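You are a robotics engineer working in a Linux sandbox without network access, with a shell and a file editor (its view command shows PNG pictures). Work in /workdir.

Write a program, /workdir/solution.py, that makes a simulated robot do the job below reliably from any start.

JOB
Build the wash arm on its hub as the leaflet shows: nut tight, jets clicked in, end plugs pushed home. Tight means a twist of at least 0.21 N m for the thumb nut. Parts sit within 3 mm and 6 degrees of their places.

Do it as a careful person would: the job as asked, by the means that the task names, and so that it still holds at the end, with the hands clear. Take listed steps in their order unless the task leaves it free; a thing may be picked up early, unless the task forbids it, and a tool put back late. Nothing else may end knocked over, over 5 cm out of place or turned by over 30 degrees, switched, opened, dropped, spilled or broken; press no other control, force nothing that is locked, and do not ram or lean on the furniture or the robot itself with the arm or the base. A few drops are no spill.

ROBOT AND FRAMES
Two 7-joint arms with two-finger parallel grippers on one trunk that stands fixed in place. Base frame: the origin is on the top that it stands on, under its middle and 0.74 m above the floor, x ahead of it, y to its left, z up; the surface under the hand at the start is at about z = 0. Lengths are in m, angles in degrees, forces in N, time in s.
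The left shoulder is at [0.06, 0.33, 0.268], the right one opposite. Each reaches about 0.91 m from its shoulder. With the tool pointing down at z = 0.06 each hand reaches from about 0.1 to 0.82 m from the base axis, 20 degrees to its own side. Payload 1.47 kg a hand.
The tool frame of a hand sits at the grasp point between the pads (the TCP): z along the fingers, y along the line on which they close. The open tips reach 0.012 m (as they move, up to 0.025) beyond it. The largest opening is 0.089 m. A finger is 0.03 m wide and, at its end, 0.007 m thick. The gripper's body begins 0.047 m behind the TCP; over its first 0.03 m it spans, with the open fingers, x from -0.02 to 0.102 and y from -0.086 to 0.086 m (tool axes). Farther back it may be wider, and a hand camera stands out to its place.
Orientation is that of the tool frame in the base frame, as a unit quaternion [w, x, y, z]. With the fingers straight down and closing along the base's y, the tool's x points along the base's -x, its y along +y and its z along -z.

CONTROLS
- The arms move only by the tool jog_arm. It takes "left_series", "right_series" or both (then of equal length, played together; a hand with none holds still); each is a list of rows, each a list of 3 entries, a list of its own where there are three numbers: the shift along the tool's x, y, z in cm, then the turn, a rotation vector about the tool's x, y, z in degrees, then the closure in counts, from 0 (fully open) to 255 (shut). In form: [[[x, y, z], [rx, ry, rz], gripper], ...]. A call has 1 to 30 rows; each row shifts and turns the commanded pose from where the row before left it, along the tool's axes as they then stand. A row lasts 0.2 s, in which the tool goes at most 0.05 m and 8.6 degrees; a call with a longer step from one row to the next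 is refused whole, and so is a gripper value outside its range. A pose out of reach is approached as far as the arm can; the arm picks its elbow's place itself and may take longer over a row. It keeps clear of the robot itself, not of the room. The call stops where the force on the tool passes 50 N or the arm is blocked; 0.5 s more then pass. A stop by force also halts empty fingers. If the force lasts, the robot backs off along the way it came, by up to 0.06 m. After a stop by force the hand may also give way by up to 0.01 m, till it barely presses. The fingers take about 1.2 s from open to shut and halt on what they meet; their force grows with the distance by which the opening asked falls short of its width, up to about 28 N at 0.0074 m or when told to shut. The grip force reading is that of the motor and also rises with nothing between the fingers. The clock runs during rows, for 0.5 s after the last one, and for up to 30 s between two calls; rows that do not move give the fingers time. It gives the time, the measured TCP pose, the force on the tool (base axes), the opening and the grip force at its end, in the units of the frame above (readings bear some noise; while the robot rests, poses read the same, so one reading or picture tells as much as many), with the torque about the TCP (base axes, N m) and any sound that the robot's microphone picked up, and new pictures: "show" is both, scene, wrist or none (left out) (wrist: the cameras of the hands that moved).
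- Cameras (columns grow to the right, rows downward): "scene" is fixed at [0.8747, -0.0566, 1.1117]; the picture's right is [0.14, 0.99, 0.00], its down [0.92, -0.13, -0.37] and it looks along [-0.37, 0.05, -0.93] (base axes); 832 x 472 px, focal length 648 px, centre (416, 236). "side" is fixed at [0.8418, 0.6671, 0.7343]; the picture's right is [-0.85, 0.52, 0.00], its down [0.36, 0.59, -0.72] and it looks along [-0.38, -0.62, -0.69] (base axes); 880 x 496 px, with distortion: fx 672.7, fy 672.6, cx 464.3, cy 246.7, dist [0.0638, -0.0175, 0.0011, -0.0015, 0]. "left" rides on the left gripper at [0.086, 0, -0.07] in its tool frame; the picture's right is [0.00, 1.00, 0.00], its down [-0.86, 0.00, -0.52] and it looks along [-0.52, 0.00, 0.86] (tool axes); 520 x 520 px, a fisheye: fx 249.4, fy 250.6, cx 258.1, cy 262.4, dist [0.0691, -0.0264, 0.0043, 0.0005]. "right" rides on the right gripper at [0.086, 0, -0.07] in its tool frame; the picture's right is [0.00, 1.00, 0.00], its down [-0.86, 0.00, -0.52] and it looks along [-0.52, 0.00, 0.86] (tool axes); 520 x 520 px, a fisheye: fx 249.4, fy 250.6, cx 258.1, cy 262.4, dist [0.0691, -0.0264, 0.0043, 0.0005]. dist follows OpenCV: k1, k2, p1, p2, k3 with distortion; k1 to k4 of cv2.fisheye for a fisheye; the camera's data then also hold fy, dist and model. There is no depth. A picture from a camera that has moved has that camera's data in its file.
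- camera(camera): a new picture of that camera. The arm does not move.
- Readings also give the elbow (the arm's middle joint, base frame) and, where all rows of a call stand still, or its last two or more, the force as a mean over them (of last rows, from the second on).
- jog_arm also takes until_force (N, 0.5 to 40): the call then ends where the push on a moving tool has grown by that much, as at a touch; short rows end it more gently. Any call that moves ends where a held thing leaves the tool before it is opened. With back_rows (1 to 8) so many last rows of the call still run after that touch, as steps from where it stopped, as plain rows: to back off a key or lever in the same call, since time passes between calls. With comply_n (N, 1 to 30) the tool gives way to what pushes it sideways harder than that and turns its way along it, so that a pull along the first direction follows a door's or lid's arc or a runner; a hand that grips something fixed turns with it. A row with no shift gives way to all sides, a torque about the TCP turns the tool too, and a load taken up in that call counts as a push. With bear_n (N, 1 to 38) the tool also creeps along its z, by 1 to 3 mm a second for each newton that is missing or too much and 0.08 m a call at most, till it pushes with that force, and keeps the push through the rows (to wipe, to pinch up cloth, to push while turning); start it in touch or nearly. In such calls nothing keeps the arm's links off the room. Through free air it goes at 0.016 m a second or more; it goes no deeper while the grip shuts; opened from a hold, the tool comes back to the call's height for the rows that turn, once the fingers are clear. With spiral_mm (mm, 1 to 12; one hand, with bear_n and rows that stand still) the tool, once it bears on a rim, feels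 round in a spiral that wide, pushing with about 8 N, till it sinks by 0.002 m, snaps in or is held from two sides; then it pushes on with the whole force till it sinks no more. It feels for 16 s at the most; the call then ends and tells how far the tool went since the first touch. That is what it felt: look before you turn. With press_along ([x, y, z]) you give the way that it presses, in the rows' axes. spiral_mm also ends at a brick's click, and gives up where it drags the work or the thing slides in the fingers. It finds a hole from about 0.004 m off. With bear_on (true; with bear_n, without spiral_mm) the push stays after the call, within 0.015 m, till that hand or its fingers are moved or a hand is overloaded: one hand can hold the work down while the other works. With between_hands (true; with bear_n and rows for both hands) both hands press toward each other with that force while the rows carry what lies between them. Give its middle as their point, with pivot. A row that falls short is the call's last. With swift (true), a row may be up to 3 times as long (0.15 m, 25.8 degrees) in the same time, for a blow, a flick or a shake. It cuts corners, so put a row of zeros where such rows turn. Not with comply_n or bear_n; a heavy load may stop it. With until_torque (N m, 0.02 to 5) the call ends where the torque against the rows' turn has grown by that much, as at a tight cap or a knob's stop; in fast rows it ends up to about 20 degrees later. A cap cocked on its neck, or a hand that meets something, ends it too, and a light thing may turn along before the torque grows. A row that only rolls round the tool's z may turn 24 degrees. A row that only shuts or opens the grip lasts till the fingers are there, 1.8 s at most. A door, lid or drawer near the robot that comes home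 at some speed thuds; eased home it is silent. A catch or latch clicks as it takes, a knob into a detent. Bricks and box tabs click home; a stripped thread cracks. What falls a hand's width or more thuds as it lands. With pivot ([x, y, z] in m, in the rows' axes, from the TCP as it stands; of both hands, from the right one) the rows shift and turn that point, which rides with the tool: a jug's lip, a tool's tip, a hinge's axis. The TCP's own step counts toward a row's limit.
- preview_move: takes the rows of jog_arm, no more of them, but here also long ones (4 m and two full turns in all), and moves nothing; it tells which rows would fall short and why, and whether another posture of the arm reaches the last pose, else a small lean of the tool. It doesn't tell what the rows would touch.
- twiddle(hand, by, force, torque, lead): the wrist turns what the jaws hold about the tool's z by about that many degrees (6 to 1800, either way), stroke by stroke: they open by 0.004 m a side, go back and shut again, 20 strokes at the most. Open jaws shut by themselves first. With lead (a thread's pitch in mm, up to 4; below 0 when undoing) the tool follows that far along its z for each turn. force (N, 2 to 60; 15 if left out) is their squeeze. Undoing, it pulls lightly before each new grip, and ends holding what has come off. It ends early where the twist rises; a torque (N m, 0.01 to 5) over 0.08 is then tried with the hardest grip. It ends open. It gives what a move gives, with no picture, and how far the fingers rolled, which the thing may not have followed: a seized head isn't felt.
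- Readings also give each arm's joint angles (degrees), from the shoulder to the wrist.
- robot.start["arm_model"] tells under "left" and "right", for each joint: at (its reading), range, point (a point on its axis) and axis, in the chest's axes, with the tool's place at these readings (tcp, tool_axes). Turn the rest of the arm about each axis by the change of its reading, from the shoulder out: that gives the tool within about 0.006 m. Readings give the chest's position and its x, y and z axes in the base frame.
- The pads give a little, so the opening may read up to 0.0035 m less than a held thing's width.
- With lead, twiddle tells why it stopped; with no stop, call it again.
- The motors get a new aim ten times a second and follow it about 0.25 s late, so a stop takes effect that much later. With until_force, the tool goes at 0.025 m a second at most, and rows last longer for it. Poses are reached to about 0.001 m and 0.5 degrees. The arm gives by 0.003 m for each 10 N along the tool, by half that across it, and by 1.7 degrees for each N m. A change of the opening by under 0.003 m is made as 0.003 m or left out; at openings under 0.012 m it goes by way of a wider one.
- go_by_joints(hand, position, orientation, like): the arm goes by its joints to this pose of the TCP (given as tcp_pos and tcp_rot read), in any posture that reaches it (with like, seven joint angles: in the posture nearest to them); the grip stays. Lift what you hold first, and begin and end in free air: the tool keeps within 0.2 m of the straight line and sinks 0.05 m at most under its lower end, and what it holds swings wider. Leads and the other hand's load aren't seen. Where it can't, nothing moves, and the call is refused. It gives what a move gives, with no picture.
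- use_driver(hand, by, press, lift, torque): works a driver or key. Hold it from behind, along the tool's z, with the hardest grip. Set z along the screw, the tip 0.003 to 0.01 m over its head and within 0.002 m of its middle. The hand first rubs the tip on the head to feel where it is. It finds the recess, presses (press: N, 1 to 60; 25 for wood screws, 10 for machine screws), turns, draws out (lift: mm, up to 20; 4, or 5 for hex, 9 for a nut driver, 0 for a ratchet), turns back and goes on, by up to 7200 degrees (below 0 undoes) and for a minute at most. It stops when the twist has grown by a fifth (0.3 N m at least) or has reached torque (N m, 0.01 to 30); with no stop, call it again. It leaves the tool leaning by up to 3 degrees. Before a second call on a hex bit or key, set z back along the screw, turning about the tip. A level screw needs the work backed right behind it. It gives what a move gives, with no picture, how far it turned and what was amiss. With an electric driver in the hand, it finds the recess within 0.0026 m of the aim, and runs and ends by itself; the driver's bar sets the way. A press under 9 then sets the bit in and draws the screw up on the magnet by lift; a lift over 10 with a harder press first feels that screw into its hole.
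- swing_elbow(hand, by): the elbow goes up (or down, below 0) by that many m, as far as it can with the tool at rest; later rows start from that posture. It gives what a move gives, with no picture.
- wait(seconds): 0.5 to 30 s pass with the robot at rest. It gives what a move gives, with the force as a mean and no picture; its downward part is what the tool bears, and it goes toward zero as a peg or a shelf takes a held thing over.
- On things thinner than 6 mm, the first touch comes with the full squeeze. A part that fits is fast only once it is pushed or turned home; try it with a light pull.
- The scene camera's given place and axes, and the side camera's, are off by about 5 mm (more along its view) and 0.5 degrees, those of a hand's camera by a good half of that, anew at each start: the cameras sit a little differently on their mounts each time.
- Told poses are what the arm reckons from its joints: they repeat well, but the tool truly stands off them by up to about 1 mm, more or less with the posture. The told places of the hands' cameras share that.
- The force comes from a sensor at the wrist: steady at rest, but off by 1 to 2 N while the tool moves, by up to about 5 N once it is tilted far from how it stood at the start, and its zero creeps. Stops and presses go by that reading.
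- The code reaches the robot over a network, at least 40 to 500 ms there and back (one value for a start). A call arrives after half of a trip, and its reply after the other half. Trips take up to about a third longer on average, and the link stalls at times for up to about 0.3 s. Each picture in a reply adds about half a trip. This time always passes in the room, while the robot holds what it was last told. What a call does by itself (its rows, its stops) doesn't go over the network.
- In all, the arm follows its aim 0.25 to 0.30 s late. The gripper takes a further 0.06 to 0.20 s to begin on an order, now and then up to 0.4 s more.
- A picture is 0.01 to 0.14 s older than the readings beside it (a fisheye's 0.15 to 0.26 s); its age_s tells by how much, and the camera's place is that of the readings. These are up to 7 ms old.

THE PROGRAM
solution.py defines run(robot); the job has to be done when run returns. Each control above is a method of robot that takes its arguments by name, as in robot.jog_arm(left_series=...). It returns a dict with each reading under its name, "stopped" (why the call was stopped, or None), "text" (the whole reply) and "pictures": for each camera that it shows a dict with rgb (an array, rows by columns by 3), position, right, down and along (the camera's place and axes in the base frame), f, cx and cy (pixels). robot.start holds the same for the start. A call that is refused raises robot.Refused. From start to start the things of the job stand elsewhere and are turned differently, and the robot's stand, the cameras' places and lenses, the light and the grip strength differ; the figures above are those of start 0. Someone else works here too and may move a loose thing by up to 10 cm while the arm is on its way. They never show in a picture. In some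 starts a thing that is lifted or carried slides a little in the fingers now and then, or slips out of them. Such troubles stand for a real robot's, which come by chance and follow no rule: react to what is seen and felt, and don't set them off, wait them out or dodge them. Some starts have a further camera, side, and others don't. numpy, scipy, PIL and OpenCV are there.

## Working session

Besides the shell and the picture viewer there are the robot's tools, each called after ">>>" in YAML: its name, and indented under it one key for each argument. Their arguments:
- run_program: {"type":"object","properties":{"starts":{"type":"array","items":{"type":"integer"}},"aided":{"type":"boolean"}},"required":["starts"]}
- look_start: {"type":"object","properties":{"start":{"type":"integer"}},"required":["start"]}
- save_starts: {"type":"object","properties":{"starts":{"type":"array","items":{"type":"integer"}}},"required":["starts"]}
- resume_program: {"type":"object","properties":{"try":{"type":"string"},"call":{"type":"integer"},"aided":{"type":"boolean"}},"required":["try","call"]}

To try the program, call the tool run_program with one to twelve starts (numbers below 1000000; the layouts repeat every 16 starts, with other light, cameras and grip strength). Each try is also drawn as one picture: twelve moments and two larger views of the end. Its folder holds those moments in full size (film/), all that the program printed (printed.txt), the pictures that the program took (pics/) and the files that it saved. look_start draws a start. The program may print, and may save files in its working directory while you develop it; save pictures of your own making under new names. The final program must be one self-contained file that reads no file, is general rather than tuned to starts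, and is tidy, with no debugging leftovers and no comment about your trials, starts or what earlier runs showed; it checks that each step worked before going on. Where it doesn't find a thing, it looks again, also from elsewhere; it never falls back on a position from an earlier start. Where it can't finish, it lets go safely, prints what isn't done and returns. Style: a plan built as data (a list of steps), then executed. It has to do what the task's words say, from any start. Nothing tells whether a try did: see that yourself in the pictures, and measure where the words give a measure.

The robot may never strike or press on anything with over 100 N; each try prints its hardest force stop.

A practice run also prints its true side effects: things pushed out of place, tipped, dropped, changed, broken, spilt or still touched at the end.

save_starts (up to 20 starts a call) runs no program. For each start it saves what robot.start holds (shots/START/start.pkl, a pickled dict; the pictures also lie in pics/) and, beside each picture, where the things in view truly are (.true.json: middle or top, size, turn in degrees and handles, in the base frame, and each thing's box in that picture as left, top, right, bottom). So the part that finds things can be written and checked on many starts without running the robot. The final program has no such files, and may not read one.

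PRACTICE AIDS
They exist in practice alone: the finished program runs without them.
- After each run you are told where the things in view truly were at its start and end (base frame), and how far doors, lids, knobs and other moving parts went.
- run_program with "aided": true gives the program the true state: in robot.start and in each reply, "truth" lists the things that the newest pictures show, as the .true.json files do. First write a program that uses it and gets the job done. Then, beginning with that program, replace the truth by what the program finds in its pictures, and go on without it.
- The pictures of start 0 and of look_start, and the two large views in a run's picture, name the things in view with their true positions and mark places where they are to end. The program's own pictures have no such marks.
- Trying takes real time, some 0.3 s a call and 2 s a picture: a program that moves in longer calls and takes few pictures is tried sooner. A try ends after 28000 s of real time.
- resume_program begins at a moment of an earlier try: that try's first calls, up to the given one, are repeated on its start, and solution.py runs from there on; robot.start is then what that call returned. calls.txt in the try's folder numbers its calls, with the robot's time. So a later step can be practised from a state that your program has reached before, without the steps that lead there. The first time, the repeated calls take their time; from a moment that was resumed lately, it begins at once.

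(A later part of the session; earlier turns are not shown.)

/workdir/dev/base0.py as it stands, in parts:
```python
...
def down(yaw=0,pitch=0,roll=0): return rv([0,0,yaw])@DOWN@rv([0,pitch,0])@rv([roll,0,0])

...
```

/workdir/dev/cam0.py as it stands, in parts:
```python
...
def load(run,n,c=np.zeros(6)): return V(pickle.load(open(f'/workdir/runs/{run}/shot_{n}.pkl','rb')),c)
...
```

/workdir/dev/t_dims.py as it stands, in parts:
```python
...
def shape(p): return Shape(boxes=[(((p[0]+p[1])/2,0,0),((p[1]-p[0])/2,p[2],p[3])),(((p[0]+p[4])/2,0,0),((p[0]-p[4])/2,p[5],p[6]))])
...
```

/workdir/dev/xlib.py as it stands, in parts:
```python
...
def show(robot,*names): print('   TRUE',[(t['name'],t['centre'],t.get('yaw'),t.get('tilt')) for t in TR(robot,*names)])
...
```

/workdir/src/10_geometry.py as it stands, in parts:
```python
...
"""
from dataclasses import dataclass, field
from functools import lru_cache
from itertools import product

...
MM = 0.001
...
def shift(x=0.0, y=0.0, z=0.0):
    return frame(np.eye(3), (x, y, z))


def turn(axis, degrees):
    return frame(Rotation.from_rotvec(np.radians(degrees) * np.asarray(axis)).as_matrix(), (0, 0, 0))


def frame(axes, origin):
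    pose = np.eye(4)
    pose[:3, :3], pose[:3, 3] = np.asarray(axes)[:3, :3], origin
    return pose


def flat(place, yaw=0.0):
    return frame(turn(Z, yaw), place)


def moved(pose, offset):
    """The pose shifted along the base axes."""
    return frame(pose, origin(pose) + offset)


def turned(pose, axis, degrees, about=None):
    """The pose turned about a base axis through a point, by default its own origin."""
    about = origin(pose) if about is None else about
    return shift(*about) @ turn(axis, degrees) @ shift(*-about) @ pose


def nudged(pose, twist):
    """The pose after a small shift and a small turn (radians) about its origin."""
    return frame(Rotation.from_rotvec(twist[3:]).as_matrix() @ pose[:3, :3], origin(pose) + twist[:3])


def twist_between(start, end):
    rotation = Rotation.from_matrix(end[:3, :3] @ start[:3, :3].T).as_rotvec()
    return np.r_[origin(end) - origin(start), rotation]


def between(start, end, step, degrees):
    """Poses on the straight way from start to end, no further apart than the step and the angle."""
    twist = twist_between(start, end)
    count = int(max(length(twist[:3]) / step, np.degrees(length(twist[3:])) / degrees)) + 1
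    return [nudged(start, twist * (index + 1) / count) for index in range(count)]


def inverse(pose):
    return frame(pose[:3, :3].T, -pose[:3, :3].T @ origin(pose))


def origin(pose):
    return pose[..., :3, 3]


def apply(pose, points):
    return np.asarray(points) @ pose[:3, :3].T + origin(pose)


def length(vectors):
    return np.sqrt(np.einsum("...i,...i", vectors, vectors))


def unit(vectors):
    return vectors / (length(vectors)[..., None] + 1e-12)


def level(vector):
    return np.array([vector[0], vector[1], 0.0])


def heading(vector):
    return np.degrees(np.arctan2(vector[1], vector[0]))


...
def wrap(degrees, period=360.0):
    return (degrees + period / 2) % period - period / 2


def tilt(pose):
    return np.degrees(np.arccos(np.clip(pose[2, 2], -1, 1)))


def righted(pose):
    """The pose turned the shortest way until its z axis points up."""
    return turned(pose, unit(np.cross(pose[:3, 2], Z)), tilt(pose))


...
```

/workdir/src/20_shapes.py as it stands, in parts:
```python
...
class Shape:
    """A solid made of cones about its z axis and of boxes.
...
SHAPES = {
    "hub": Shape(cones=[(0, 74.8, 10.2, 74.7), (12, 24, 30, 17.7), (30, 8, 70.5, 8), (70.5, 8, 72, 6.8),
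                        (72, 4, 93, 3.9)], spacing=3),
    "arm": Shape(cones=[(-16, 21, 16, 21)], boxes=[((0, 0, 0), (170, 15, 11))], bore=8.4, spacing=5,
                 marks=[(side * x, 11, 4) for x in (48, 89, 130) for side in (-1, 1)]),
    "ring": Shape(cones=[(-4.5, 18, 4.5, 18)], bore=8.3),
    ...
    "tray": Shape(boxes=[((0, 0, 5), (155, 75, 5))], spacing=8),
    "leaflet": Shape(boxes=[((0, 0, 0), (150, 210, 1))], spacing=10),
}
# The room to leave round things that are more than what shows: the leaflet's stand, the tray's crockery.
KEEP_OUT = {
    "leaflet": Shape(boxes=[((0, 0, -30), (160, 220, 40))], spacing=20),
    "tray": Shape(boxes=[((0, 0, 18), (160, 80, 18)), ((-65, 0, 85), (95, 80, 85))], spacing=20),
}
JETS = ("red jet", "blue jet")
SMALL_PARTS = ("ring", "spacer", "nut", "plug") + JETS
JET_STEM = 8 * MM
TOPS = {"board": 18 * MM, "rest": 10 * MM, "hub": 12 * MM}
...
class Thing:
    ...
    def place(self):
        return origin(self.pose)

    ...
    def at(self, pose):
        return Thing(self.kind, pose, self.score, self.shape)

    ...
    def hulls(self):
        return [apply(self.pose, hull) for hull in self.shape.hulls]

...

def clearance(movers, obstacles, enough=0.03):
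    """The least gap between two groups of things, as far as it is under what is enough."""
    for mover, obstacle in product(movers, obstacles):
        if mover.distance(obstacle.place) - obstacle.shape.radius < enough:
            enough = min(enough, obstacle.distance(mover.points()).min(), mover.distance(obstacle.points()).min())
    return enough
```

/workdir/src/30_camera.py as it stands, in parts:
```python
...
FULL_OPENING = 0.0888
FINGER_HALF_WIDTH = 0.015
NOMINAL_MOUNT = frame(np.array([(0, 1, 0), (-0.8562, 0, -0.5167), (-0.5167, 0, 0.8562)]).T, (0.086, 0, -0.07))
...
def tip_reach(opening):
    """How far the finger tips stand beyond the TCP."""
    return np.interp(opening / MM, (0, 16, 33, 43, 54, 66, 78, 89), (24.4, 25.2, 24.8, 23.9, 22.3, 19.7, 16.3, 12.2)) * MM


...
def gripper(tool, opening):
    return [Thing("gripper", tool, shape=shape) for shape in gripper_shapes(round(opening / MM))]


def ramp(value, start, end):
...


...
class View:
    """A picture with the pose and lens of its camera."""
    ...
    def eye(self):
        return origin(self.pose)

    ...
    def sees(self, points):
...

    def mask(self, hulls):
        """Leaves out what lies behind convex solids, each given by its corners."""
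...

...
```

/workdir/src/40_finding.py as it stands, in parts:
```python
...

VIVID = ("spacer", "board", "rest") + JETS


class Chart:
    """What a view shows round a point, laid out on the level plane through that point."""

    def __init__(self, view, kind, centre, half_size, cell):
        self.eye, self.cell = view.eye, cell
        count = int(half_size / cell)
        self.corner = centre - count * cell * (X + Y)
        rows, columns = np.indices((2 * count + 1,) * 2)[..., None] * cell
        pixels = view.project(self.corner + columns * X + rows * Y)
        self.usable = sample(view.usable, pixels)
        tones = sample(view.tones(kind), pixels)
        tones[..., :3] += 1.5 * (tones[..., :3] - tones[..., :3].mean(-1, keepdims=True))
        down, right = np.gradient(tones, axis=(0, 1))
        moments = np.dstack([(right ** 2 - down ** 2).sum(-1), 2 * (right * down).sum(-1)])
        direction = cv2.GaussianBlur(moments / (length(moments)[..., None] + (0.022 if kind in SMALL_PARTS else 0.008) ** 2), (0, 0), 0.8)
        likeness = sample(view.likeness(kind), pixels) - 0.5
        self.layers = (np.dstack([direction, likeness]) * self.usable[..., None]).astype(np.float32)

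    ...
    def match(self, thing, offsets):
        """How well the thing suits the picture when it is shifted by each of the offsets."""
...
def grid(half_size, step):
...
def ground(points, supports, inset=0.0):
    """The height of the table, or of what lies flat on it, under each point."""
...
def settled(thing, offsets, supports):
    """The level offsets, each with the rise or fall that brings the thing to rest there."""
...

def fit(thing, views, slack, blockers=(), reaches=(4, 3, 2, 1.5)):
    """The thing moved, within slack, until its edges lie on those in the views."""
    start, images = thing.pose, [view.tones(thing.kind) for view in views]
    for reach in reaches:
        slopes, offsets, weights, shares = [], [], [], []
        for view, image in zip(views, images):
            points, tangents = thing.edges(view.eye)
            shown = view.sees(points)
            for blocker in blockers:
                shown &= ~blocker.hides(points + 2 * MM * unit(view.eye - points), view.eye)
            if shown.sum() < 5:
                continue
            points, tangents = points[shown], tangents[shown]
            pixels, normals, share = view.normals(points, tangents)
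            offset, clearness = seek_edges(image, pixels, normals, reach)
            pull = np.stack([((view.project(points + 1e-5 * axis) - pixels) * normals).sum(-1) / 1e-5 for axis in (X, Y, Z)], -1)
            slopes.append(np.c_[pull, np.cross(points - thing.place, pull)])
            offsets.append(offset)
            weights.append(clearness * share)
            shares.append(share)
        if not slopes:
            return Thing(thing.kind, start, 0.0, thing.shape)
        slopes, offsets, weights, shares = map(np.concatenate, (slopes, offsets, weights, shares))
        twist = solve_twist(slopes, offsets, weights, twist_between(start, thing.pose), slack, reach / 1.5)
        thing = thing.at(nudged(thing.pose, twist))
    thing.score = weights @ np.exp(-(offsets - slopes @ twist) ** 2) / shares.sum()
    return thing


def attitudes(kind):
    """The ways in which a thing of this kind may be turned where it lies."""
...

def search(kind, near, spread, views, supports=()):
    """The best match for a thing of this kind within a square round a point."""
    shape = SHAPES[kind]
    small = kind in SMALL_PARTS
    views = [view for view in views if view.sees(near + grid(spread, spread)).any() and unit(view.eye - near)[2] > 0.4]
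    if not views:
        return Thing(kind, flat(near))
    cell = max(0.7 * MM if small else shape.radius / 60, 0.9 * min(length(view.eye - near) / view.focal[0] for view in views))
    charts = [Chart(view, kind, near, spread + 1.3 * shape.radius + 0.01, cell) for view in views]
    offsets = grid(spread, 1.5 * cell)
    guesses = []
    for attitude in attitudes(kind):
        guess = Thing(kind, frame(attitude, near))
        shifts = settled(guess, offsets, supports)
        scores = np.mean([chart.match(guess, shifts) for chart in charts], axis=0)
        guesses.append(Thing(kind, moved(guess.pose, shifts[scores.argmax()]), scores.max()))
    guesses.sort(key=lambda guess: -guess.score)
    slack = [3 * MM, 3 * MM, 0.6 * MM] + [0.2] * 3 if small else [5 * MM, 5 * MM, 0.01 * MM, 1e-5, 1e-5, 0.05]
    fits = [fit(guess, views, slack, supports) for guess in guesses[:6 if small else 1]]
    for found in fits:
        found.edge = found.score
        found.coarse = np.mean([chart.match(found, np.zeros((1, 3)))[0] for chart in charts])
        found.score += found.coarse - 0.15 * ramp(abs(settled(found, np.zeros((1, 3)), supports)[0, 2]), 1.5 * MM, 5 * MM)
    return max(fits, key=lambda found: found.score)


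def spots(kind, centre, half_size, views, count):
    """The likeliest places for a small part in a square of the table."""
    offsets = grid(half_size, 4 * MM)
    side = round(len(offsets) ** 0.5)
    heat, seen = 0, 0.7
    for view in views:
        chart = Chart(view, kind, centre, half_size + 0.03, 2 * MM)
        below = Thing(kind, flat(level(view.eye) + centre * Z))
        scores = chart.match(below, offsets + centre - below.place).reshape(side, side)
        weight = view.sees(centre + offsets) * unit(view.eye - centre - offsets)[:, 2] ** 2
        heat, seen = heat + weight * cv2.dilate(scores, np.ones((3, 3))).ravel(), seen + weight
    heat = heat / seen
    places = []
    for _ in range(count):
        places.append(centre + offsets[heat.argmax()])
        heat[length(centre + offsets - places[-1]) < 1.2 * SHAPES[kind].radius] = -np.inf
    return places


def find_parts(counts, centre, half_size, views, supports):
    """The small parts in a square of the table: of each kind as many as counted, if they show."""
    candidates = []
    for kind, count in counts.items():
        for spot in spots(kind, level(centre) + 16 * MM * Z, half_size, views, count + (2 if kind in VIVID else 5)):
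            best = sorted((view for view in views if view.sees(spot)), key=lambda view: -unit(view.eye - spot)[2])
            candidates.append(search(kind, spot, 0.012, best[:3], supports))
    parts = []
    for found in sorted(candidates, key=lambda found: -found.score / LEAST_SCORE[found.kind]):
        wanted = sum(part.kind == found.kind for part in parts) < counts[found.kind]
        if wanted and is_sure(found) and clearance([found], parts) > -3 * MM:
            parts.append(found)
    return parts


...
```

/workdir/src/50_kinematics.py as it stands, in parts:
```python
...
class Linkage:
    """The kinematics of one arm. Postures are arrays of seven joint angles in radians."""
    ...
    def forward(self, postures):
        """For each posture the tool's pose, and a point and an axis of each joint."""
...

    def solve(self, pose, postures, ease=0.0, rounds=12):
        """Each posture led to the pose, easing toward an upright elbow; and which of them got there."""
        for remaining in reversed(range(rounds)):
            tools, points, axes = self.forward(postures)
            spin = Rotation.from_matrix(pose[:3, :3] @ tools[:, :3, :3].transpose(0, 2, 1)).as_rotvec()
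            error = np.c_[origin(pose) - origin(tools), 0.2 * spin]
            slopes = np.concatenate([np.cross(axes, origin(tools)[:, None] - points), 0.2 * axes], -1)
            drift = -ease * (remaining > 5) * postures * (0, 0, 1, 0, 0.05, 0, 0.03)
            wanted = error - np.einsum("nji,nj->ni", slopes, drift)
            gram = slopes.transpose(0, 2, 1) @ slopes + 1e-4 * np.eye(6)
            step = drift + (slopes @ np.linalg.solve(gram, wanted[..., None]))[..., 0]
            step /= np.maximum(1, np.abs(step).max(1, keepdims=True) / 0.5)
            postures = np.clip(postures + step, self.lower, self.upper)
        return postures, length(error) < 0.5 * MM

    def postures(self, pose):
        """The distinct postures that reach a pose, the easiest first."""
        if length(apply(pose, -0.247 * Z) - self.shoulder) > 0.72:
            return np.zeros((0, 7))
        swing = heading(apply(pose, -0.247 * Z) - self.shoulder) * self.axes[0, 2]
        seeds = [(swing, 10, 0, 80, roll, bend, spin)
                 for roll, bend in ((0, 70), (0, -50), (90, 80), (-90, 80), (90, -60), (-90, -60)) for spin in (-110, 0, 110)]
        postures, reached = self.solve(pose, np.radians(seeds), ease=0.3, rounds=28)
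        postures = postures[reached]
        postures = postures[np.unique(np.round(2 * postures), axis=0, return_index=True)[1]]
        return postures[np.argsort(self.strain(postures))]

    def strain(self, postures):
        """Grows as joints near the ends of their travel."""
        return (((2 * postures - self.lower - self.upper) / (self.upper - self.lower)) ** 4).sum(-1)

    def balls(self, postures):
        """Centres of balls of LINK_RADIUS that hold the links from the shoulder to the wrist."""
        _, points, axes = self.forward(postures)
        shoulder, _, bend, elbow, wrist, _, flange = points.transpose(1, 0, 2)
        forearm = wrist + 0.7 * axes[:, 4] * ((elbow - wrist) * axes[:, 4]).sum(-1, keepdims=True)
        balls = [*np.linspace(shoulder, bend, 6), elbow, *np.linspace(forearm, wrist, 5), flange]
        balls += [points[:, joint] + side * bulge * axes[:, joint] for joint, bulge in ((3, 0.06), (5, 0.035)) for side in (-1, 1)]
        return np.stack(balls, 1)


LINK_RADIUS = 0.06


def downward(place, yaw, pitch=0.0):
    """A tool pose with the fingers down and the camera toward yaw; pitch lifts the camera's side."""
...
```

```bash
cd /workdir
python3 - <<'E'
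import re
def sub(f,a,b,n=1):
    s=open(f).read(); assert a in s,(f,a); open(f,'w').write(s.replace(a,b) if n==0 else s.replace(a,b,n))
# shapes
f='src/20_shapes.py'
s=open(f).read(); i=s.index('def clearance'); open(f,'w').write(s[:i]+'''def clearance(movers, obstacles, enough=0.03):
    """The least gap between two groups of things, as far as it is under what is enough."""
    places = np.reshape([obstacle.place for obstacle in obstacles], (-1, 3))
    for mover in movers:
        points = mover.points()
        for obstacle, distance in zip(obstacles, mover.distance(places)):
            if distance - obstacle.shape.radius < enough:
                enough = min(enough, obstacle.distance(points).min(), mover.distance(obstacle.points()).min())
    return enough


''')
sub(f,'''    "leaflet": Shape(boxes=[((0, 0, 0), (150, 210, 1))], spacing=10),
''','''    "leaflet": Shape(boxes=[((0, 0, 0), (150, 210, 1))], spacing=10),
    "table": Shape(boxes=[((0, 0, -500), (2000, 2000, 500))], spacing=2000),
    "link": Shape(cones=[(-60, 25, -25, 60), (-25, 60, 25, 60), (25, 60, 60, 25)], spacing=30),
''')
sub(f,'((0, 0, -30), (160, 220, 40))','((0, 0, -20), (155, 215, 25))')
# kinematics
f='src/50_kinematics.py'
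sub(f,'''    def solve(self, pose, postures, ease=0.0, rounds=12):
        """Each posture led to the pose, easing toward an upright elbow; and which of them got there."""
''','''    def solve(self, pose, postures, ease=0.0, rounds=6):
        """Each posture led to the pose, easing back to its third joint's angle; and which of them got there."""
        relaxed = postures * np.eye(7)[2]
''')
sub(f,"drift = -ease * (remaining > 5) * postures * (0, 0, 1, 0, 0.05, 0, 0.03)","drift = ease * (remaining > 5) * (relaxed - postures) * (0, 0, 1, 0, 0.05, 0, 0.03)")
sub(f,'''        """The distinct postures that reach a pose, the easiest first."""''','''        """The distinct postures that reach a pose."""''')
sub(f,'''        seeds = [(swing, 10, 0, 80, roll, bend, spin)
                 for roll, bend in ((0, 70), (0, -50), (90, 80), (-90, 80), (90, -60), (-90, -60)) for spin in (-110, 0, 110)]
''','''        wrists = ((0, 70), (0, -50), (90, 80), (-90, 80), (90, -60), (-90, -60))
        seeds = [(swing + swivel, 10, -swivel, 80, *wrist, spin)
                 for swivel, wrist, spin in product((0, 30, 55), wrists, (-110, 0, 110))]
''')
sub(f,'''        postures = postures[np.unique(np.round(2 * postures), axis=0, return_index=True)[1]]
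        return postures[np.argsort(self.strain(postures))]
''','''        return postures[np.unique(np.round(4 * postures), axis=0, return_index=True)[1]]
''')
sub(f,'''        """Grows as joints near the ends of their travel."""
        return (((2 * postures - self.lower - self.upper) / (self.upper - self.lower)) ** 4).sum(-1)
''','''        """Grows as the elbow swivels and as joints near the ends of their travel."""
        travel = (2 * postures - self.lower - self.upper) / (self.upper - self.lower)
        return (travel ** 4).sum(-1) + 0.3 * np.abs(postures[..., 2])
''')
sub(f,'''        """Centres of balls of LINK_RADIUS that hold the links from the shoulder to the wrist."""''','''        """Centres of balls of LINK_RADIUS that hold the links from the upper arm to the wrist."""''')
sub(f,"*np.linspace(shoulder, bend, 6), elbow","*np.linspace(shoulder, bend, 6)[3:], elbow")
sub(f,'''        return np.stack(balls, 1)
''','''        return np.stack(balls, 1)

    def shoulder_balls(self, postures):
        """The same for the bulge on the inner side of the shoulder."""
        _, _, axes = self.forward(postures)
        return np.stack([self.shoulder + 0.072 * self.axes[0, 2] * axes[:, 1] + rise * axes[:, 2] for rise in (0, 0.04, 0.08)], 1)
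''')
# finding
f='src/40_finding.py'
s=open(f).read(); i=s.index('def search('); j=s.index('def spots(')
s=s[:i]+'''def charts_of(kind, near, spread, views):
    """Charts for those of the views that show the square round a point from above."""
    radius = SHAPES[kind].radius
    views = [view for view in views if view.sees(near + grid(spread, spread)).any() and unit(view.eye - near)[2] > 0.4]
    pixel = min((length(view.eye - near) / view.focal[0] for view in views), default=0)
    cell = max(0.7 * MM if kind in SMALL_PARTS else radius / 60, 0.9 * pixel)
    return [Chart(view, kind, near, spread + 1.3 * radius + 0.01, cell) for view in views]


def rated(guess, charts, slack, blockers=()):
    """The guess fitted to the charts' views, with a score for its edges and its colour."""
    found = fit(guess, [chart.view for chart in charts], slack, blockers)
    found.score += sum(chart.match(found, np.zeros((1, 3)))[0] / len(charts) for chart in charts)
    return found


def search(kind, near, spread, views, supports=()):
    """The best match for a thing of this kind within a square round a point."""
    charts = charts_of(kind, near, spread, views)
    if not charts:
        return Thing(kind, flat(near))
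    offsets = grid(spread, 1.5 * charts[0].cell)
    guesses = []
    for attitude in attitudes(kind):
        guess = Thing(kind, frame(attitude, near))
        shifts = settled(guess, offsets, supports)
        scores = np.mean([chart.match(guess, shifts) for chart in charts], axis=0)
        guesses.append(Thing(kind, moved(guess.pose, shifts[scores.argmax()]), scores.max()))
    guesses.sort(key=lambda guess: -guess.score)
    if kind not in SMALL_PARTS:
        return rated(guesses[0], charts, LEVEL_SLACK)
    fits = [rated(guess, charts, [3 * MM, 3 * MM, 0.6 * MM] + [0.2] * 3, supports) for guess in guesses[:6]]
    for found in fits:
        found.score -= 0.15 * ramp(abs(settled(found, np.zeros((1, 3)), supports)[0, 2]), 1.5 * MM, 5 * MM)
    return best(fits)


def best(things):
    return max(things, key=lambda thing: thing.score)


'''+s[j:]
i=s.index('def find_parts')
s=s[:i]+'''def find_parts(counts, centre, half_size, views, known):
    """The small parts in a square of the table, beside what is known: as many as counted, if they show."""
    supports = [thing for thing in known if thing.kind in TOPS]
    parts = []
    for kind in filter(counts.get, SMALL_PARTS):
        taken = [thing for thing in known + parts if thing.kind not in ("board", "rest")]
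        candidates = []
        for spot in spots(kind, level(centre) + 16 * MM * Z, half_size, views, counts[kind] + (2 if kind in VIVID else 8), taken):
            steepest = sorted((view for view in views if view.sees(spot)), key=lambda view: -unit(view.eye - spot)[2])
            candidates.append(search(kind, spot, 0.012, steepest[:3], supports))
        for found in sorted(filter(is_sure, candidates), key=lambda found: -found.score):
            if sum(part.kind == kind for part in parts) < counts[kind] and clearance([found], taken + parts) > -3 * MM:
                parts.append(found)
    return parts


LEAST_SCORE = {"ring": 1.1, "spacer": 1.25, "nut": 0.85, "plug": 0.8, "red jet": 1.35, "blue jet": 1.35,
               "hub": 0.6, "arm": 0.8, "board": 1.3, "rest": 1.3, "tray": 1.0, "leaflet": 0.55}


def is_sure(thing):
    return thing.score > LEAST_SCORE[thing.kind]


'''
open(f,'w').write(s)
sub(f,'''def spots(kind, centre, half_size, views, count):
    """The likeliest places for a small part in a square of the table."""''','''def spots(kind, centre, half_size, views, count, taken):
    """The likeliest places for a small part in a square of the table, where no other thing is."""''')
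sub(f,'''    heat = heat / seen
''','''    heat = heat / seen
    for thing in taken:
        heat[thing.distance(centre + offsets + 6 * MM * Z) < 8 * MM] = -np.inf
''')
sub(f,"self.eye, self.cell = view.eye, cell","self.view, self.eye, self.cell = view, view.eye, cell")
sub(f,'''VIVID = ("spacer", "board", "rest") + JETS
''','''VIVID = ("spacer", "board", "rest") + JETS
FIXED = 1e-5
LEVEL_SLACK = [5 * MM, 5 * MM, FIXED, FIXED, FIXED, 0.05]
WIDE_REACHES = (12, 8, 5, 3, 2, 1.5)
''')
sub(f,'''def fit(thing, views, slack, blockers=(), reaches=(4, 3, 2, 1.5)):
    """The thing moved, within slack, until its edges lie on those in the views."""''','''def fit(thing, views, slack, blockers=(), reaches=(4, 3, 2, 1.5), focus=None):
    """The thing moved, within slack, until its edges lie on those in the views, above all near the focus."""''')
sub(f,'''            offset, clearness = seek''','''            if focus is not None:
                share = share / (1 + (length(points - focus) / 0.04) ** 2)
            offset, clearness = seek''')
sub('src/20_shapes.py','SMALL_PARTS = ("ring", "spacer", "nut", "plug") + JETS','SMALL_PARTS = JETS + ("spacer", "ring", "plug", "nut")')
sub('src/10_geometry.py','from dataclasses import dataclass, field\nfrom functools import lru_cache\n','from collections import Counter\nfrom copy import copy\nfrom dataclasses import dataclass, replace\nfrom functools import lru_cache\n')
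sub('src/10_geometry.py','''def righted(pose):
    """The pose turned the shortest way until its z axis points up."""
    return turned(pose, unit(np.cross(pose[:3, 2], Z)), tilt(pose))
''','''def pointed(pose, direction):
    """The pose turned the shortest way until its z axis points in the direction."""
    normal = np.cross(pose[:3, 2], direction)
    return turned(pose, unit(normal), np.degrees(np.arctan2(length(normal), pose[:3, 2] @ direction)))


def apart(first, second):
    """The distance and the angle between two poses."""
    twist = twist_between(first, second)
    return np.array([length(twist[:3]), np.degrees(length(twist[3:]))])
''')
sub('src/10_geometry.py','''    twist = twist_between(start, end)
    count = int(max(length(twist[:3]) / step, np.degrees(length(twist[3:])) / degrees)) + 1
''','''    twist, count = twist_between(start, end), int(max(apart(start, end) / (step, degrees))) + 1
''')
E
cat > src/60_hand.py <<'E'
# ---------------------------------------------------------------- moving a hand

STIFFNESS = 2200.0
FIRMEST_PUSH = 41.0


class Setback(Exception):
    """Something did not go as planned; looking again and trying anew may mend it."""


class Hand:
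    """One arm with its gripper and camera. Both hands share the newest readings.

    aim: the commanded pose; load: the part held, in the tool frame; route: the route that it is on.
    """

    def __init__(self, robot, readings, side):
        self.robot, self.readings, self.side = robot, readings, side
        self.linkage = Linkage(robot.start, side)
        self.mount = NOMINAL_MOUNT
        self.closure = 0
        self.picture = self.load = self.route = None
        self.aim = self.pose

    @property
    def pose(self):
        quaternion = np.roll(self.readings[self.side + "_tcp_rot"], -1)
        return frame(Rotation.from_quat(quaternion).as_matrix(), self.readings[self.side + "_tcp_pos"])

    @property
    def posture(self):
        return np.radians(self.readings[self.side + "_joint angles"])

    @property
    def force(self):
        return np.array(self.readings[self.side + "_force"])

    @property
    def opening(self):
        return self.readings[self.side + "_grip_width"]

    def call(self, control, end=None, may_stop=False, **arguments):
        try:
            reply = getattr(self.robot, control)(**arguments)
        except self.robot.Refused as refusal:
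            raise Setback(str(refusal)) from refusal
        self.readings.update(reply)
        self.aim = self.pose if reply["stopped"] or end is None else end
        if self.load and self.opening < 5 * MM:
            kind, self.load = self.load.kind, None
            raise Setback(f"the {kind} slipped out of the fingers")
        if reply["stopped"] and not may_stop:
            raise Setback(reply["stopped"])
        return reply

    def series(self, poses):
        """The argument of jog_arm that leads this hand through the poses."""
        steps = [inverse(start) @ end for start, end in zip([self.aim] + poses, poses)]
        turns = [Rotation.from_matrix(step[:3, :3]).as_rotvec(degrees=True) for step in steps]
        return {self.side + "_series": [[(100 * origin(step)).tolist(), rotation.tolist(), self.closure]
                                        for step, rotation in zip(steps, turns)]}

    def jog(self, poses, **options):
        if len(poses) > 30:
            self.jog(poses[:-30])
        return self.call("jog_arm", poses[-1], **self.series(poses[-30:]), **options)

    def move(self, target, step=0.025, **options):
        return self.jog(between(self.aim, target, step, 8), **options)

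    def trim(self):
        """In free air, brings the record of the commanded pose to within the arm's play of the true one."""
        play = np.repeat([0.55 * MM, 0.005], 3)
        self.aim = nudged(self.pose, np.clip(twist_between(self.pose, self.aim), -play, play))

    def snapped(self, places):
        """The nearest places that the tool can take: it moves by whole millimetres."""
        return origin(self.pose) + np.round((places - origin(self.pose)) / MM) * MM

    def feel(self, target, force):
        """Moves gently toward the target until a push of that force, and gives how far it stays short."""
        self.move(target, max(4 * MM, apart(self.aim, target)[0] / 28), until_force=force, may_stop=True)
        return apart(self.pose, target)[0]

    def steady_force(self):
        self.jog([self.aim] * 2)
        return self.force

    def open_to(self, opening):
        self.load = None
        closure = int(np.clip(round(255 * (1 - opening / FULL_OPENING)), 0, 255))
        if closure != self.closure:
            self.closure = closure
            self.jog([self.aim])

    def go_by_joints(self, posture):
        pose = self.linkage.forward(posture[None])[0][0]
        self.call("go_by_joints", pose, hand=self.side, position=origin(pose).tolist(), like=np.degrees(posture).tolist(),
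                  orientation=np.roll(Rotation.from_matrix(pose[:3, :3]).as_quat(), 1).tolist())

    def look(self, target):
        """Moves to the target and gives the view from there, without the gripper and its load."""
        self.picture = self.jog(between(self.aim, target, 0.025, 8) + [target] * 2, show="wrist")["pictures"][self.side]
        self.trim()
        view = View(self.picture)
        axes = Rotation.from_matrix(view.pose[:3, :3] @ NOMINAL_MOUNT[:3, :3].T).as_matrix()
        tool = frame(axes, origin(self.pose))
        view.pose = tool @ self.mount
        view.mask(hull for thing in gripper(tool, self.opening)[:1] + carried(tool, self.load) for hull in thing.hulls())
        return view


def carried(tool, load):
    return [load.at(tool @ load.pose)] if load else []


def step_together(hands, targets):
    """Moves one hand or both by one short step."""
    series = {name: rows for hand, target in zip(hands, targets) for name, rows in hand.series([target]).items()}
    reply = hands[0].call("jog_arm", may_stop=True, **series)
    for hand, target in zip(hands, targets):
        hand.aim = hand.pose if reply["stopped"] else target
    return reply


def press(hands, directions, unloaded, stroke):
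    """Raises the hands' pushes evenly until a snap or the firmest push, and eases off again.

    The hands give way sideways. unloaded holds their force readings in free air, and stroke is the
    most that they may travel between them. Gives whether a snap was heard, and their travel.
    """
    directions, starts = np.array(directions), np.array([origin(hand.pose) for hand in hands])
    snapped, firm, travel = False, 0, 0.0
    for _ in range(60):
        forces = np.array([hand.force for hand in hands]) - unloaded
        push = -np.sum(forces * directions) / len(hands)
        firm += push > FIRMEST_PUSH - 2
        if snapped or firm == 2 or travel > stroke:
            break
        errors = min(push + 7, FIRMEST_PUSH) * directions + forces
        steps = unit(errors) * np.minimum(length(errors) / STIFFNESS, 3.5 * MM)[:, None]
        snapped = "snap" in step_together(hands, [moved(hand.aim, step) for hand, step in zip(hands, steps)])["text"]
        travel = np.sum(([origin(hand.pose) for hand in hands] - starts) * directions)
    step_together(hands, [hand.pose for hand in hands])
    if not snapped and not firm:
        raise Setback("the push met no firm stop")
    return snapped, travel


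E
cat > src/70_bench.py <<'E'
# ---------------------------------------------------------------- what is where

@dataclass(eq=False)
class Seat:
    """A part's place in the hub's frame, whose x axis runs along the wash arm.

    The part goes in against the z axis of the pose. Counted back from there, it is clear of
    everything at `free`, meets the close fit at `mouth`, and rests at `loose` until forced home.
    """
    name: str
    kind: str
    pose: np.ndarray
    free: float
    mouth: float
    loose: float = 0.0


RING = Seat("bearing ring", "ring", shift(z=0.0345), 0.063, 0.042)
ARM = Seat("wash arm", "arm", shift(z=0.055), 0.054, 0.033)
SPACER = Seat("brass spacer", "spacer", shift(z=0.076), 0.021, 0.021)
NUT = Seat("thumb nut", "nut", shift(z=0.0885), 0.013, 0.013, 0.0075)
SIDES = {"first": 1, "second": -1}
JET_SEATS = [Seat(f"{hole} jet on the {side} side", kind, shift(SIDES[side] * radius, 0, 0.069), 0.008, 0.008, 0.001)
             for hole, kind, radius in (("inner", "blue jet", 0.048), ("middle", "blue jet", 0.089), ("outer", "red jet", 0.130))
             for side in SIDES]
PLUG_SEATS = [Seat(f"{side} end plug", "plug", shift(sign * 0.164, 0, 0.055) @ turn(Y, sign * 90), 0.027, 0.027, 0.002)
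              for side, sign in SIDES.items()]
SEATS = [RING, ARM, SPACER, NUT] + JET_SEATS + PLUG_SEATS

PARKED = np.radians([25, -20, 0, 75, -90, 88, 0])
TABLE = Thing("table", np.eye(4))


class Bench:
    """What the robot knows: the hub, the things that lie about, and how far from home each fitted part is."""

    def __init__(self, robot):
        readings = dict(robot.start)
        self.robot = robot
        self.hands = [Hand(robot, readings, side) for side in ("left", "right")]
        self.hub = None
        self.things = []
        self.short = {}
        self.last_seen = {}
        self.failed_routes = []
        self.surveys = 0

    def other(self, hand):
        return self.hands[hand is self.hands[0]]

    def known(self, *kinds):
        return [thing for thing in self.things if thing.kind in kinds]

    def missing(self):
        """How many parts of each kind are neither fitted nor known to lie somewhere."""
        wanted = Counter(seat.kind for seat in SEATS if seat not in self.short)
        return wanted - Counter(thing.kind for thing in self.things)

    def seated(self, seat):
        return Thing(seat.kind, self.hub.pose @ seat.pose @ shift(z=self.short.get(seat, seat.loose)))

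    def assembly(self, without=None):
        return [self.hub] + [self.seated(seat) for seat in self.short if seat is not without] if self.hub else []

    def supports(self):
        return self.known(*TOPS) + [self.hub]

    def surroundings(self, without=None):
        return [Thing(thing.kind, thing.pose, shape=KEEP_OUT.get(thing.kind)) for thing in self.things if thing is not without]

    def obstacles(self, without=None):
        """All that a hand must keep off, without the given part or seat."""
        return [TABLE] + self.surroundings(without) + self.assembly(without)

    def robot_parts(self, hand, beside=None):
        """The arms' feet and the other arm: parked, where it is at work, or at the end of the route beside."""
        other = self.other(hand)
        posture = (beside.end_posture if beside else other.posture if other.route else PARKED)[None]
        feet = [level(arm.linkage.shoulder) + height * Z for arm in self.hands for height in (0.05, 0.12, 0.19, 0.26)]
        links = [Thing("link", flat(centre)) for centre in [*feet, *other.linkage.balls(posture)[0]]]
        return links + gripper(other.linkage.forward(posture)[0][0], other.opening)

    def swung(self, degrees):
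        """The bench as it would be with the wash arm turned on its hub."""
        bench = copy(self)
        bench.hub = self.hub.at(self.hub.pose @ turn(Z, degrees))
        return bench


E
cat > src/75_planning.py <<'E'
# ---------------------------------------------------------------- planning grips and ways

LEAST_GAP = 0.8 * MM
BODY_GAP = 8 * MM
CARRY_HEIGHT = 0.115

# The band along a part's axis that the pads may take and half its thickness across (mm), and the
# angles between the fingers and that axis with which the part can be seated.
GRIPS = {
    "ring": (-4.5, 4.5, 11, (0,)),
    "spacer": (-4, 4, 11, (0,)),
    "nut": (-2.5, 8.5, 11, (0, 30, 60, 90)),
    "arm": (-8, 16, 11, (0,)),
    "plug": (7, 21, 10.5, (90, -90, 60, -60)),
    **dict.fromkeys(JETS, (-3, 6, 8, (0, 90, 84))),
}
ANY_LEAN = (0, 90, -90, 30, -30, 60, -60, 120, -120, 150, -150, 180)


@dataclass(eq=False)
class Route:
    """How a hand gets to a tool pose: by its joints to a lookout, then to a hover pose, then straight in."""
    tool: np.ndarray
    back: np.ndarray
    width: float
    opening: float
    load: Thing
    cost: float
    hand: Hand = None
    lookout: np.ndarray = None
    posture: np.ndarray = None
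    end_posture: np.ndarray = None

    @property
    def hover(self):
        return moved(self.tool, self.back)

    def resembles(self, other):
        return other is not None and self.hand is other.hand and all(apart(self.hover, other.hover) < (0.025, 17))


def cheapest(routes):
    return min(filter(None, routes), key=lambda route: route.cost, default=None)


def rise_needed(tool, opening, load):
    """How far a hand must rise to travel over the things on the table."""
    return CARRY_HEIGHT - min(thing.points()[:, 2].min() for thing in gripper(tool, opening) + carried(tool, load))


def free_way(obstacles, tool, back, width, load=None):
    """The straight way in to a tool pose, with the fingers as wide as there is room for; else None."""
    def gap(share, opening):
        return clearance(gripper(moved(tool, share * back), opening)[:1], obstacles, 4 * MM)

    if tool[2, 2] > 0.05 or gap(0, width) < LEAST_GAP or clearance(gripper(tool, width)[1:], obstacles, 0.01) < BODY_GAP:
        return None
    ways = []
    for play in (7 * MM, 4 * MM, 2 * MM) if width else (0,):
        opening = width + 2 * play
        room = min(gap(share, opening) for share in (0.1, 0.4, 1)) if gap(0, opening) > LEAST_GAP else 0
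        if room > LEAST_GAP:
            ways.append(Route(tool, back, width, opening, load, 0.3 * (4 - min(room, play or room) / MM)))
        if room > 3 * MM:
            break
    return cheapest(ways)


def link_gap(balls, obstacles):
    return np.min([obstacle.distance(balls).min(-1) for obstacle in obstacles], axis=0) - LINK_RADIUS


def follow(bench, way, obstacles, roll):
    """The way with the best lookout and postures for its hand, which also has to roll at its end; else None."""
    hand, linkage = way.hand, way.hand.linkage

    def trails_along(trails, start, end):
        for pose in between(start, end, 0.05, 25):
            if len(trails):
                postures, reached = linkage.solve(pose, trails[:, -1])
                reached &= np.abs(postures - trails[:, -1])[:, :6].max(1) < (0.1 if roll and start is way.tool else 0.5)
                trails = np.concatenate([trails, postures[:, None]], 1)[reached]
        return trails

    rolled = way.tool @ turn(Z, roll)
    trails = linkage.postures(rolled)[:, None]
    trails = trails_along(trails_along(trails, rolled, way.tool), way.tool.copy(), way.hover)
    rise = max(0.05, rise_needed(way.hover, way.opening, way.load))
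    routes = []
    for side, inward in ((1, 1), (-1, 1), (0, 0)):
        lookout = moved(way.hover, 0.05 * level(side * way.tool[:3, 1] - inward * way.tool[:3, 0]) + rise * Z)
        whole = trails_along(trails, way.hover, lookout)
        if not len(whole) or clearance(gripper(lookout, way.opening) + carried(lookout, way.load), obstacles) < 0.015:
            continue
        postures = whole.reshape(-1, 7)
        gaps = link_gap(linkage.balls(postures), obstacles)
        rubbing = ramp(link_gap(linkage.shoulder_balls(postures), [TABLE] + bench.known("leaflet")), 0.005, -0.05)
        costs = np.where(gaps < 0.005, np.inf, linkage.strain(postures) + ramp(gaps, 0.03, 0) + 4 * rubbing)
        costs = costs.reshape(len(whole), -1).max(1) + 0.25 * np.abs(whole[:, -1] - hand.posture).max(1) + (side == 0)
        if costs.min() < np.inf:
            trail = whole[costs.argmin()]
            routes.append(replace(way, cost=way.cost + costs.min(), lookout=lookout, posture=trail[-1], end_posture=trail[0]))
    return cheapest(routes)


def reach(bench, hand, ways, beside=None, roll=0.0):
    """The best route for a hand along one of the ways; it keeps to the route that it is on, if it can."""
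    robot_parts = bench.robot_parts(hand, beside)
    obstacles = bench.obstacles() + robot_parts
    ways = [replace(way, hand=hand) for way in ways if way and clearance(gripper(way.tool, way.opening), robot_parts) > 0.02]
    for way in ways:
        way.cost += sum(way.resembles(failed) for failed in bench.failed_routes) - 2 * way.resembles(hand.route)
    route = None
    for way in sorted(ways, key=lambda way: way.cost):
        if not route or way.cost < route.cost:
            route = cheapest([route, follow(bench, way, obstacles, roll)])
    return route


def alike(kind, pose, step=20):
    """The poses in which a part of this kind looks the same."""
    return [pose @ turn(Z, spin) for spin in range(0, 360, 180 if kind in ("plug", "arm") else step)]


def tidied(part):
    """The part's pose without the small errors of a fit; for a round part with its y axis level."""
    pose = part.pose @ turn(X, 180) if part.kind in ("ring", "spacer") and tilt(part.pose) > 90 else part.pose
    if part.kind == "arm":
        return pose
    lean = wrap(tilt(pose), 90)
    square = flat(part.place, heading(pose[:3, 2]) * (6 < tilt(pose) < 174)) @ turn(Y, tilt(pose) - lean * (abs(lean) <= 6))
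    spin = heading((inverse(square) @ pose)[:3, 0]) * (part.kind == "plug")
    return square @ turn(Z, spin - wrap(spin, 90) * (abs(wrap(spin, 90)) < 6))


def holds(kind, leans):
    """Poses of the finger tips in a part's own frame, the surest grips first."""
    low, high, thickness, _ = GRIPS[kind]
    band = np.linspace(low - high, high - low, 9) / 2
    for lean in leans:
        sine, cosine = np.sin(np.radians(lean)), np.cos(np.radians(lean))
        deepest = (band[-1] - 1.4) * abs(cosine) + (thickness - 1.4) * abs(sine)
        options = []
        for aside, bite in product((0, -5, 5, -9, 9, -11.3), deepest * np.array((1, 0.6, 0.3) if lean else (1,))):
            cover = ramp(np.minimum(15 - np.abs(aside + band * sine), bite + band * cosine), -1, 3).mean()
            tips = downward((low + high) / 2 * MM * Z, 0, lean) @ shift(-aside * MM, 0, bite * MM)
            options += [(cover + 0.01 * (bite - abs(aside)), tips)] * int(cover > 0.6)
        yield from (tips for _, tips in sorted(options, key=lambda option: -option[0]))


def grip_way(obstacles, part, tips):
    """The way to take a part between the fingers, with their tips at the given pose."""
    across = apply(inverse(tips), part.points())[:, 1]
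    width = np.ptp(across)
    tool = tips @ shift(0, across.min() + width / 2, -tip_reach(width))
    return free_way(obstacles, tool, -0.035 * tool[:3, 2], width)


def square_grips(bench, part, leans, quarter=0):
    """For each way of holding the part squarely, the free ways to take it so."""
    obstacles, part = bench.obstacles(part), part.at(tidied(part))
    for tips in holds(part.kind, leans):
        poses = [pose for pose in alike(part.kind, part.pose @ turn(Z, quarter)) if abs(pose[2, 1]) < 0.6]
        ways = filter(None, (grip_way(obstacles, part, pose @ tips) for pose in poses))
        yield [replace(way, cost=way.cost + 4 * abs(way.tool[2, 1])) for way in ways]


def rough_grips(bench, part):
    """The free ways to pinch a part from above, however it lies: good enough to move it clear."""
    obstacles, part = bench.obstacles(part), part.at(tidied(part))
    depth = max(part.place[2] - 6 * MM, ground(part.place, bench.supports()) + 1.5 * MM)
    for aside in (0, 6, -6, 10, -10, 13, -13):
        tips = [downward(level(part.place) + depth * Z, yaw) @ shift(aside * MM) for yaw in range(0, 360, 15)]
        ways = filter(None, (grip_way(obstacles, part, pose) for pose in tips))
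        yield [replace(way, cost=way.cost + way.width / 0.01) for way in ways]


def plan_transfer(bench, part, grips, onward):
    """The route to take a part in the first of the grips for which onward(hand, load) finds a route too."""
    for ways in filter(None, grips):
        routes = []
        for hand in bench.hands:
            route = reach(bench, hand, ways)
            further = route and onward(hand, part.at(inverse(route.tool) @ tidied(part)))
            routes.append(further and replace(route, cost=route.cost + further.cost))
        if any(routes):
            return cheapest(routes)
    return None


def seat_poses(bench, seat):
    """The poses in which a part may rest in its seat; the wash arm may point anywhere."""
    return alike("hub" if seat is ARM else seat.kind, bench.seated(seat).pose, 15 if seat.kind in JETS else 20)


def plan_seating(bench, hand, load, seat, short=0.0):
    """The route that brings a held part to its seat, or to so far short of it."""
    obstacles, ways = bench.obstacles(), []
    for pose in seat_poses(bench, seat):
        tool = pose @ shift(z=short) @ inverse(load.pose)
        if clearance([load.at(pose)], [thing for thing in bench.surroundings() if thing.kind in KEEP_OUT]) > 5 * MM:
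            ways.append(free_way(obstacles, tool, (seat.free - seat.loose - short + 0.012) * pose[:3, 2], load_width(load), load))
    route = reach(bench, hand, ways)
    if route and seat in PLUG_SEATS and not plan_end_push(bench, bench.other(hand), opposite(seat), route):
        return None
    return route


def load_width(load):
    return np.ptp(load.points()[:, 1])


def opposite(seat):
    return PLUG_SEATS[seat is PLUG_SEATS[0]]


def plan_fetch(bench, part, seat):
    """The route to take a part so that the same hand can seat it."""
    return plan_transfer(bench, part, square_grips(bench, part, GRIPS[part.kind][3]),
                         lambda hand, load: plan_seating(bench, hand, load, seat))


def free_spots(bench, near):
    """The roomiest places on the table between the large things, the nearer the better."""
    outline = np.vstack([thing.points() for thing in bench.known("board", "rest", "tray") + [bench.hub]])
    hull = cv2.convexHull(outline[:, :2].astype(np.float32))
    places = np.array([place for place in level(near) + grid(0.3, 0.02) if cv2.pointPolygonTest(hull, place[:2], True) > 0.04])
    things = bench.things + bench.assembly()
    room = np.min([thing.distance(places + height * Z) for thing in things for height in (0.005, 0.055)], axis=0)
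    merit = np.minimum(room, 0.07) - 0.1 * length(places - level(near))
    for _ in range(3):
        spot = places[merit.argmax()]
        merit[length(places - spot) < 0.08] = -np.inf
        yield spot


def plan_laying(bench, hand, load, near, tilts):
    """The route to lay a held part on a free spot, with its axis at the first of the tilts that works."""
    obstacles = bench.obstacles()
    for lean, spot in product(tilts, list(free_spots(bench, near))):
        spin = heading(load.pose[1, :3]) - 90
        ways = []
        for yaw, half in product(range(0, 360, 30), (0, 180) if lean % 180 else (0,)):
            part = load.at(flat(spot, yaw) @ turn(Y, lean) @ turn(Z, half - spin))
            part = part.at(moved(part.pose, -part.points()[:, 2].min() * Z))
            tool = part.pose @ inverse(load.pose)
            if clearance([part], obstacles[1:]) > 0.01:
                ways.append(free_way(obstacles, moved(tool, MM * Z), 0.03 * Z, load_width(load), load))
        route = reach(bench, hand, ways)
        if route:
            return route
    return None


def handier_tilts(part):
    """The tilts at which to lay a part down so that it is easier to seat, the best first."""
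    return (90, 180) if part.kind == "plug" else (90,) if part.kind in JETS else (0, 90) if tilt(tidied(part)) > 110 else (0,)


def plan_regrip(bench, part):
    """The route to take a part so that it can be laid down more handily."""
    def onward(hand, load):
        tilts = (180,) if part.kind == "plug" and abs(load.pose[1, 0]) > 0.7 else handier_tilts(part)
        return plan_laying(bench, hand, load, part.place, tilts)

    quarters = (0, 90) if part.kind == "plug" else (0,)
    grips = (ways for quarter in quarters for ways in square_grips(bench, part, ANY_LEAN, quarter))
    return plan_transfer(bench, part, grips, onward)


def plan_setting_aside(bench, hand, load, near):
    """The route to set a held part on a free spot just as it is held, with the fingers down."""
    drop = max(load.points()[:, 2].max(), tip_reach(load_width(load)) + MM) + MM
    obstacles = bench.obstacles()
    for spot in free_spots(bench, near):
        tools = [downward(spot + drop * Z, yaw) for yaw in range(0, 360, 30)]
        route = reach(bench, hand, [free_way(obstacles, tool, 0.03 * Z, load_width(load), load) for tool in tools
                                    if clearance(carried(tool, load), obstacles[1:]) > 5 * MM])
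        if route:
            return route
    return None


def plan_from_above(bench, tips, width, without=None, roll=0.0):
    """The route for either hand to a place for its finger tips, with the fingers down."""
    tools = [downward(tips + tip_reach(width) * Z, heading(bench.hub.pose[:3, 0]) + yaw) for yaw in range(0, 360, 180 if roll else 30)]
    ways = [free_way(bench.obstacles(without), tool, (0.06 if roll else 0.025) * Z, width) for tool in tools]
    return cheapest(reach(bench, hand, ways, roll=roll) for hand in bench.hands)


def plan_swing(bench, degrees):
    """The route to take the wash arm by its boss and turn it, if nothing is in its way."""
    sweep = [bench.swung(angle).seated(seat) for angle in np.linspace(0, degrees, 24)[1:] for seat in [ARM] + PLUG_SEATS
             if seat in bench.short]
    if clearance(sweep, bench.known("leaflet") + [thing for thing in bench.surroundings() if thing.kind == "tray"]) < 5 * MM:
        return None
    return plan_from_above(bench, bench.seated(ARM).place - 6 * MM * Z, 0.042, ARM, -degrees)


def plan_end_push(bench, hand, seat, beside=None):
    """The route to set the shut fingers against one end of the wash arm, or against the plug in it."""
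    pose = bench.seated(seat).pose
    outward = pose[:3, 2]
    face = apply(pose, 20.5 * MM * Z) if seat in bench.short else bench.seated(ARM).place + 0.17 * outward
    obstacles, ways = bench.obstacles(), []
    for side, slant in product((1, -1), (0, 20, 40, 60)):
        corner = downward(face + 2 * MM * outward - 8 * MM * (slant == 0) * Z, heading(-side * outward), -side * slant)
        way = free_way(obstacles, corner @ shift(-side * FINGER_HALF_WIDTH, 0, -tip_reach(0)), 0.025 * outward, 0)
        ways.append(way and replace(way, cost=slant / 40))
    return reach(bench, hand, ways, beside)


def plan_both_pushes(bench):
    """The route for one hand against the first plug, such that the other hand gets to the second."""
    routes = [plan_end_push(bench, hand, PLUG_SEATS[0]) for hand in bench.hands]
    pairs = [(route, plan_end_push(bench, bench.other(route.hand), PLUG_SEATS[1], route)) for route in routes if route]
    return cheapest(replace(route, cost=route.cost + other.cost) for route, other in pairs if other)


def plan_joint_path(bench, hand, goal):
    """Postures that lead a hand to the goal posture clear of everything, leaning back where it has to."""
    obstacles = bench.obstacles() + bench.robot_parts(hand)

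    def gap(posture):
        tool = hand.linkage.forward(posture[None])[0][0]
        return min(clearance(gripper(tool, hand.opening) + carried(tool, hand.load), obstacles, 0.015),
                   link_gap(hand.linkage.balls(posture[None]), obstacles)[0] + 0.005)

    def spaced(first, last, degrees):
        return np.linspace(first, last, int(np.degrees(np.abs((last - first) * (1, 1, 1, 1, 0.6, 0.6, 0.3)).max()) / degrees) + 2)[1:]

    start = hand.posture
    needed = min(gap(start), gap(goal)) - 4 * MM
    lifts = [np.radians(degrees) * np.array([0, -1, 0, -0.5, 0, 1.5, 0]) for degrees in (6, 12, 24)]
    detours = [[]] + [vias for lift in lifts for vias in ([(start + goal) / 2 + lift], [start + lift, goal + lift])] + [[PARKED]]
    for vias in detours + [[start + lifts[1], PARKED, goal + lifts[1]]]:
        corners = [start, *(np.clip(via, hand.linkage.lower, hand.linkage.upper) for via in vias), goal]
        legs = list(zip(corners, corners[1:]))
        if all(gap(posture) > needed for leg in legs for posture in spaced(*leg, 2.5)):
            return [posture for leg in legs for posture in spaced(*leg, 70)]
    raise Setback(f"the {hand.side} hand has no free way")


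E
```

```text
(no output)
```

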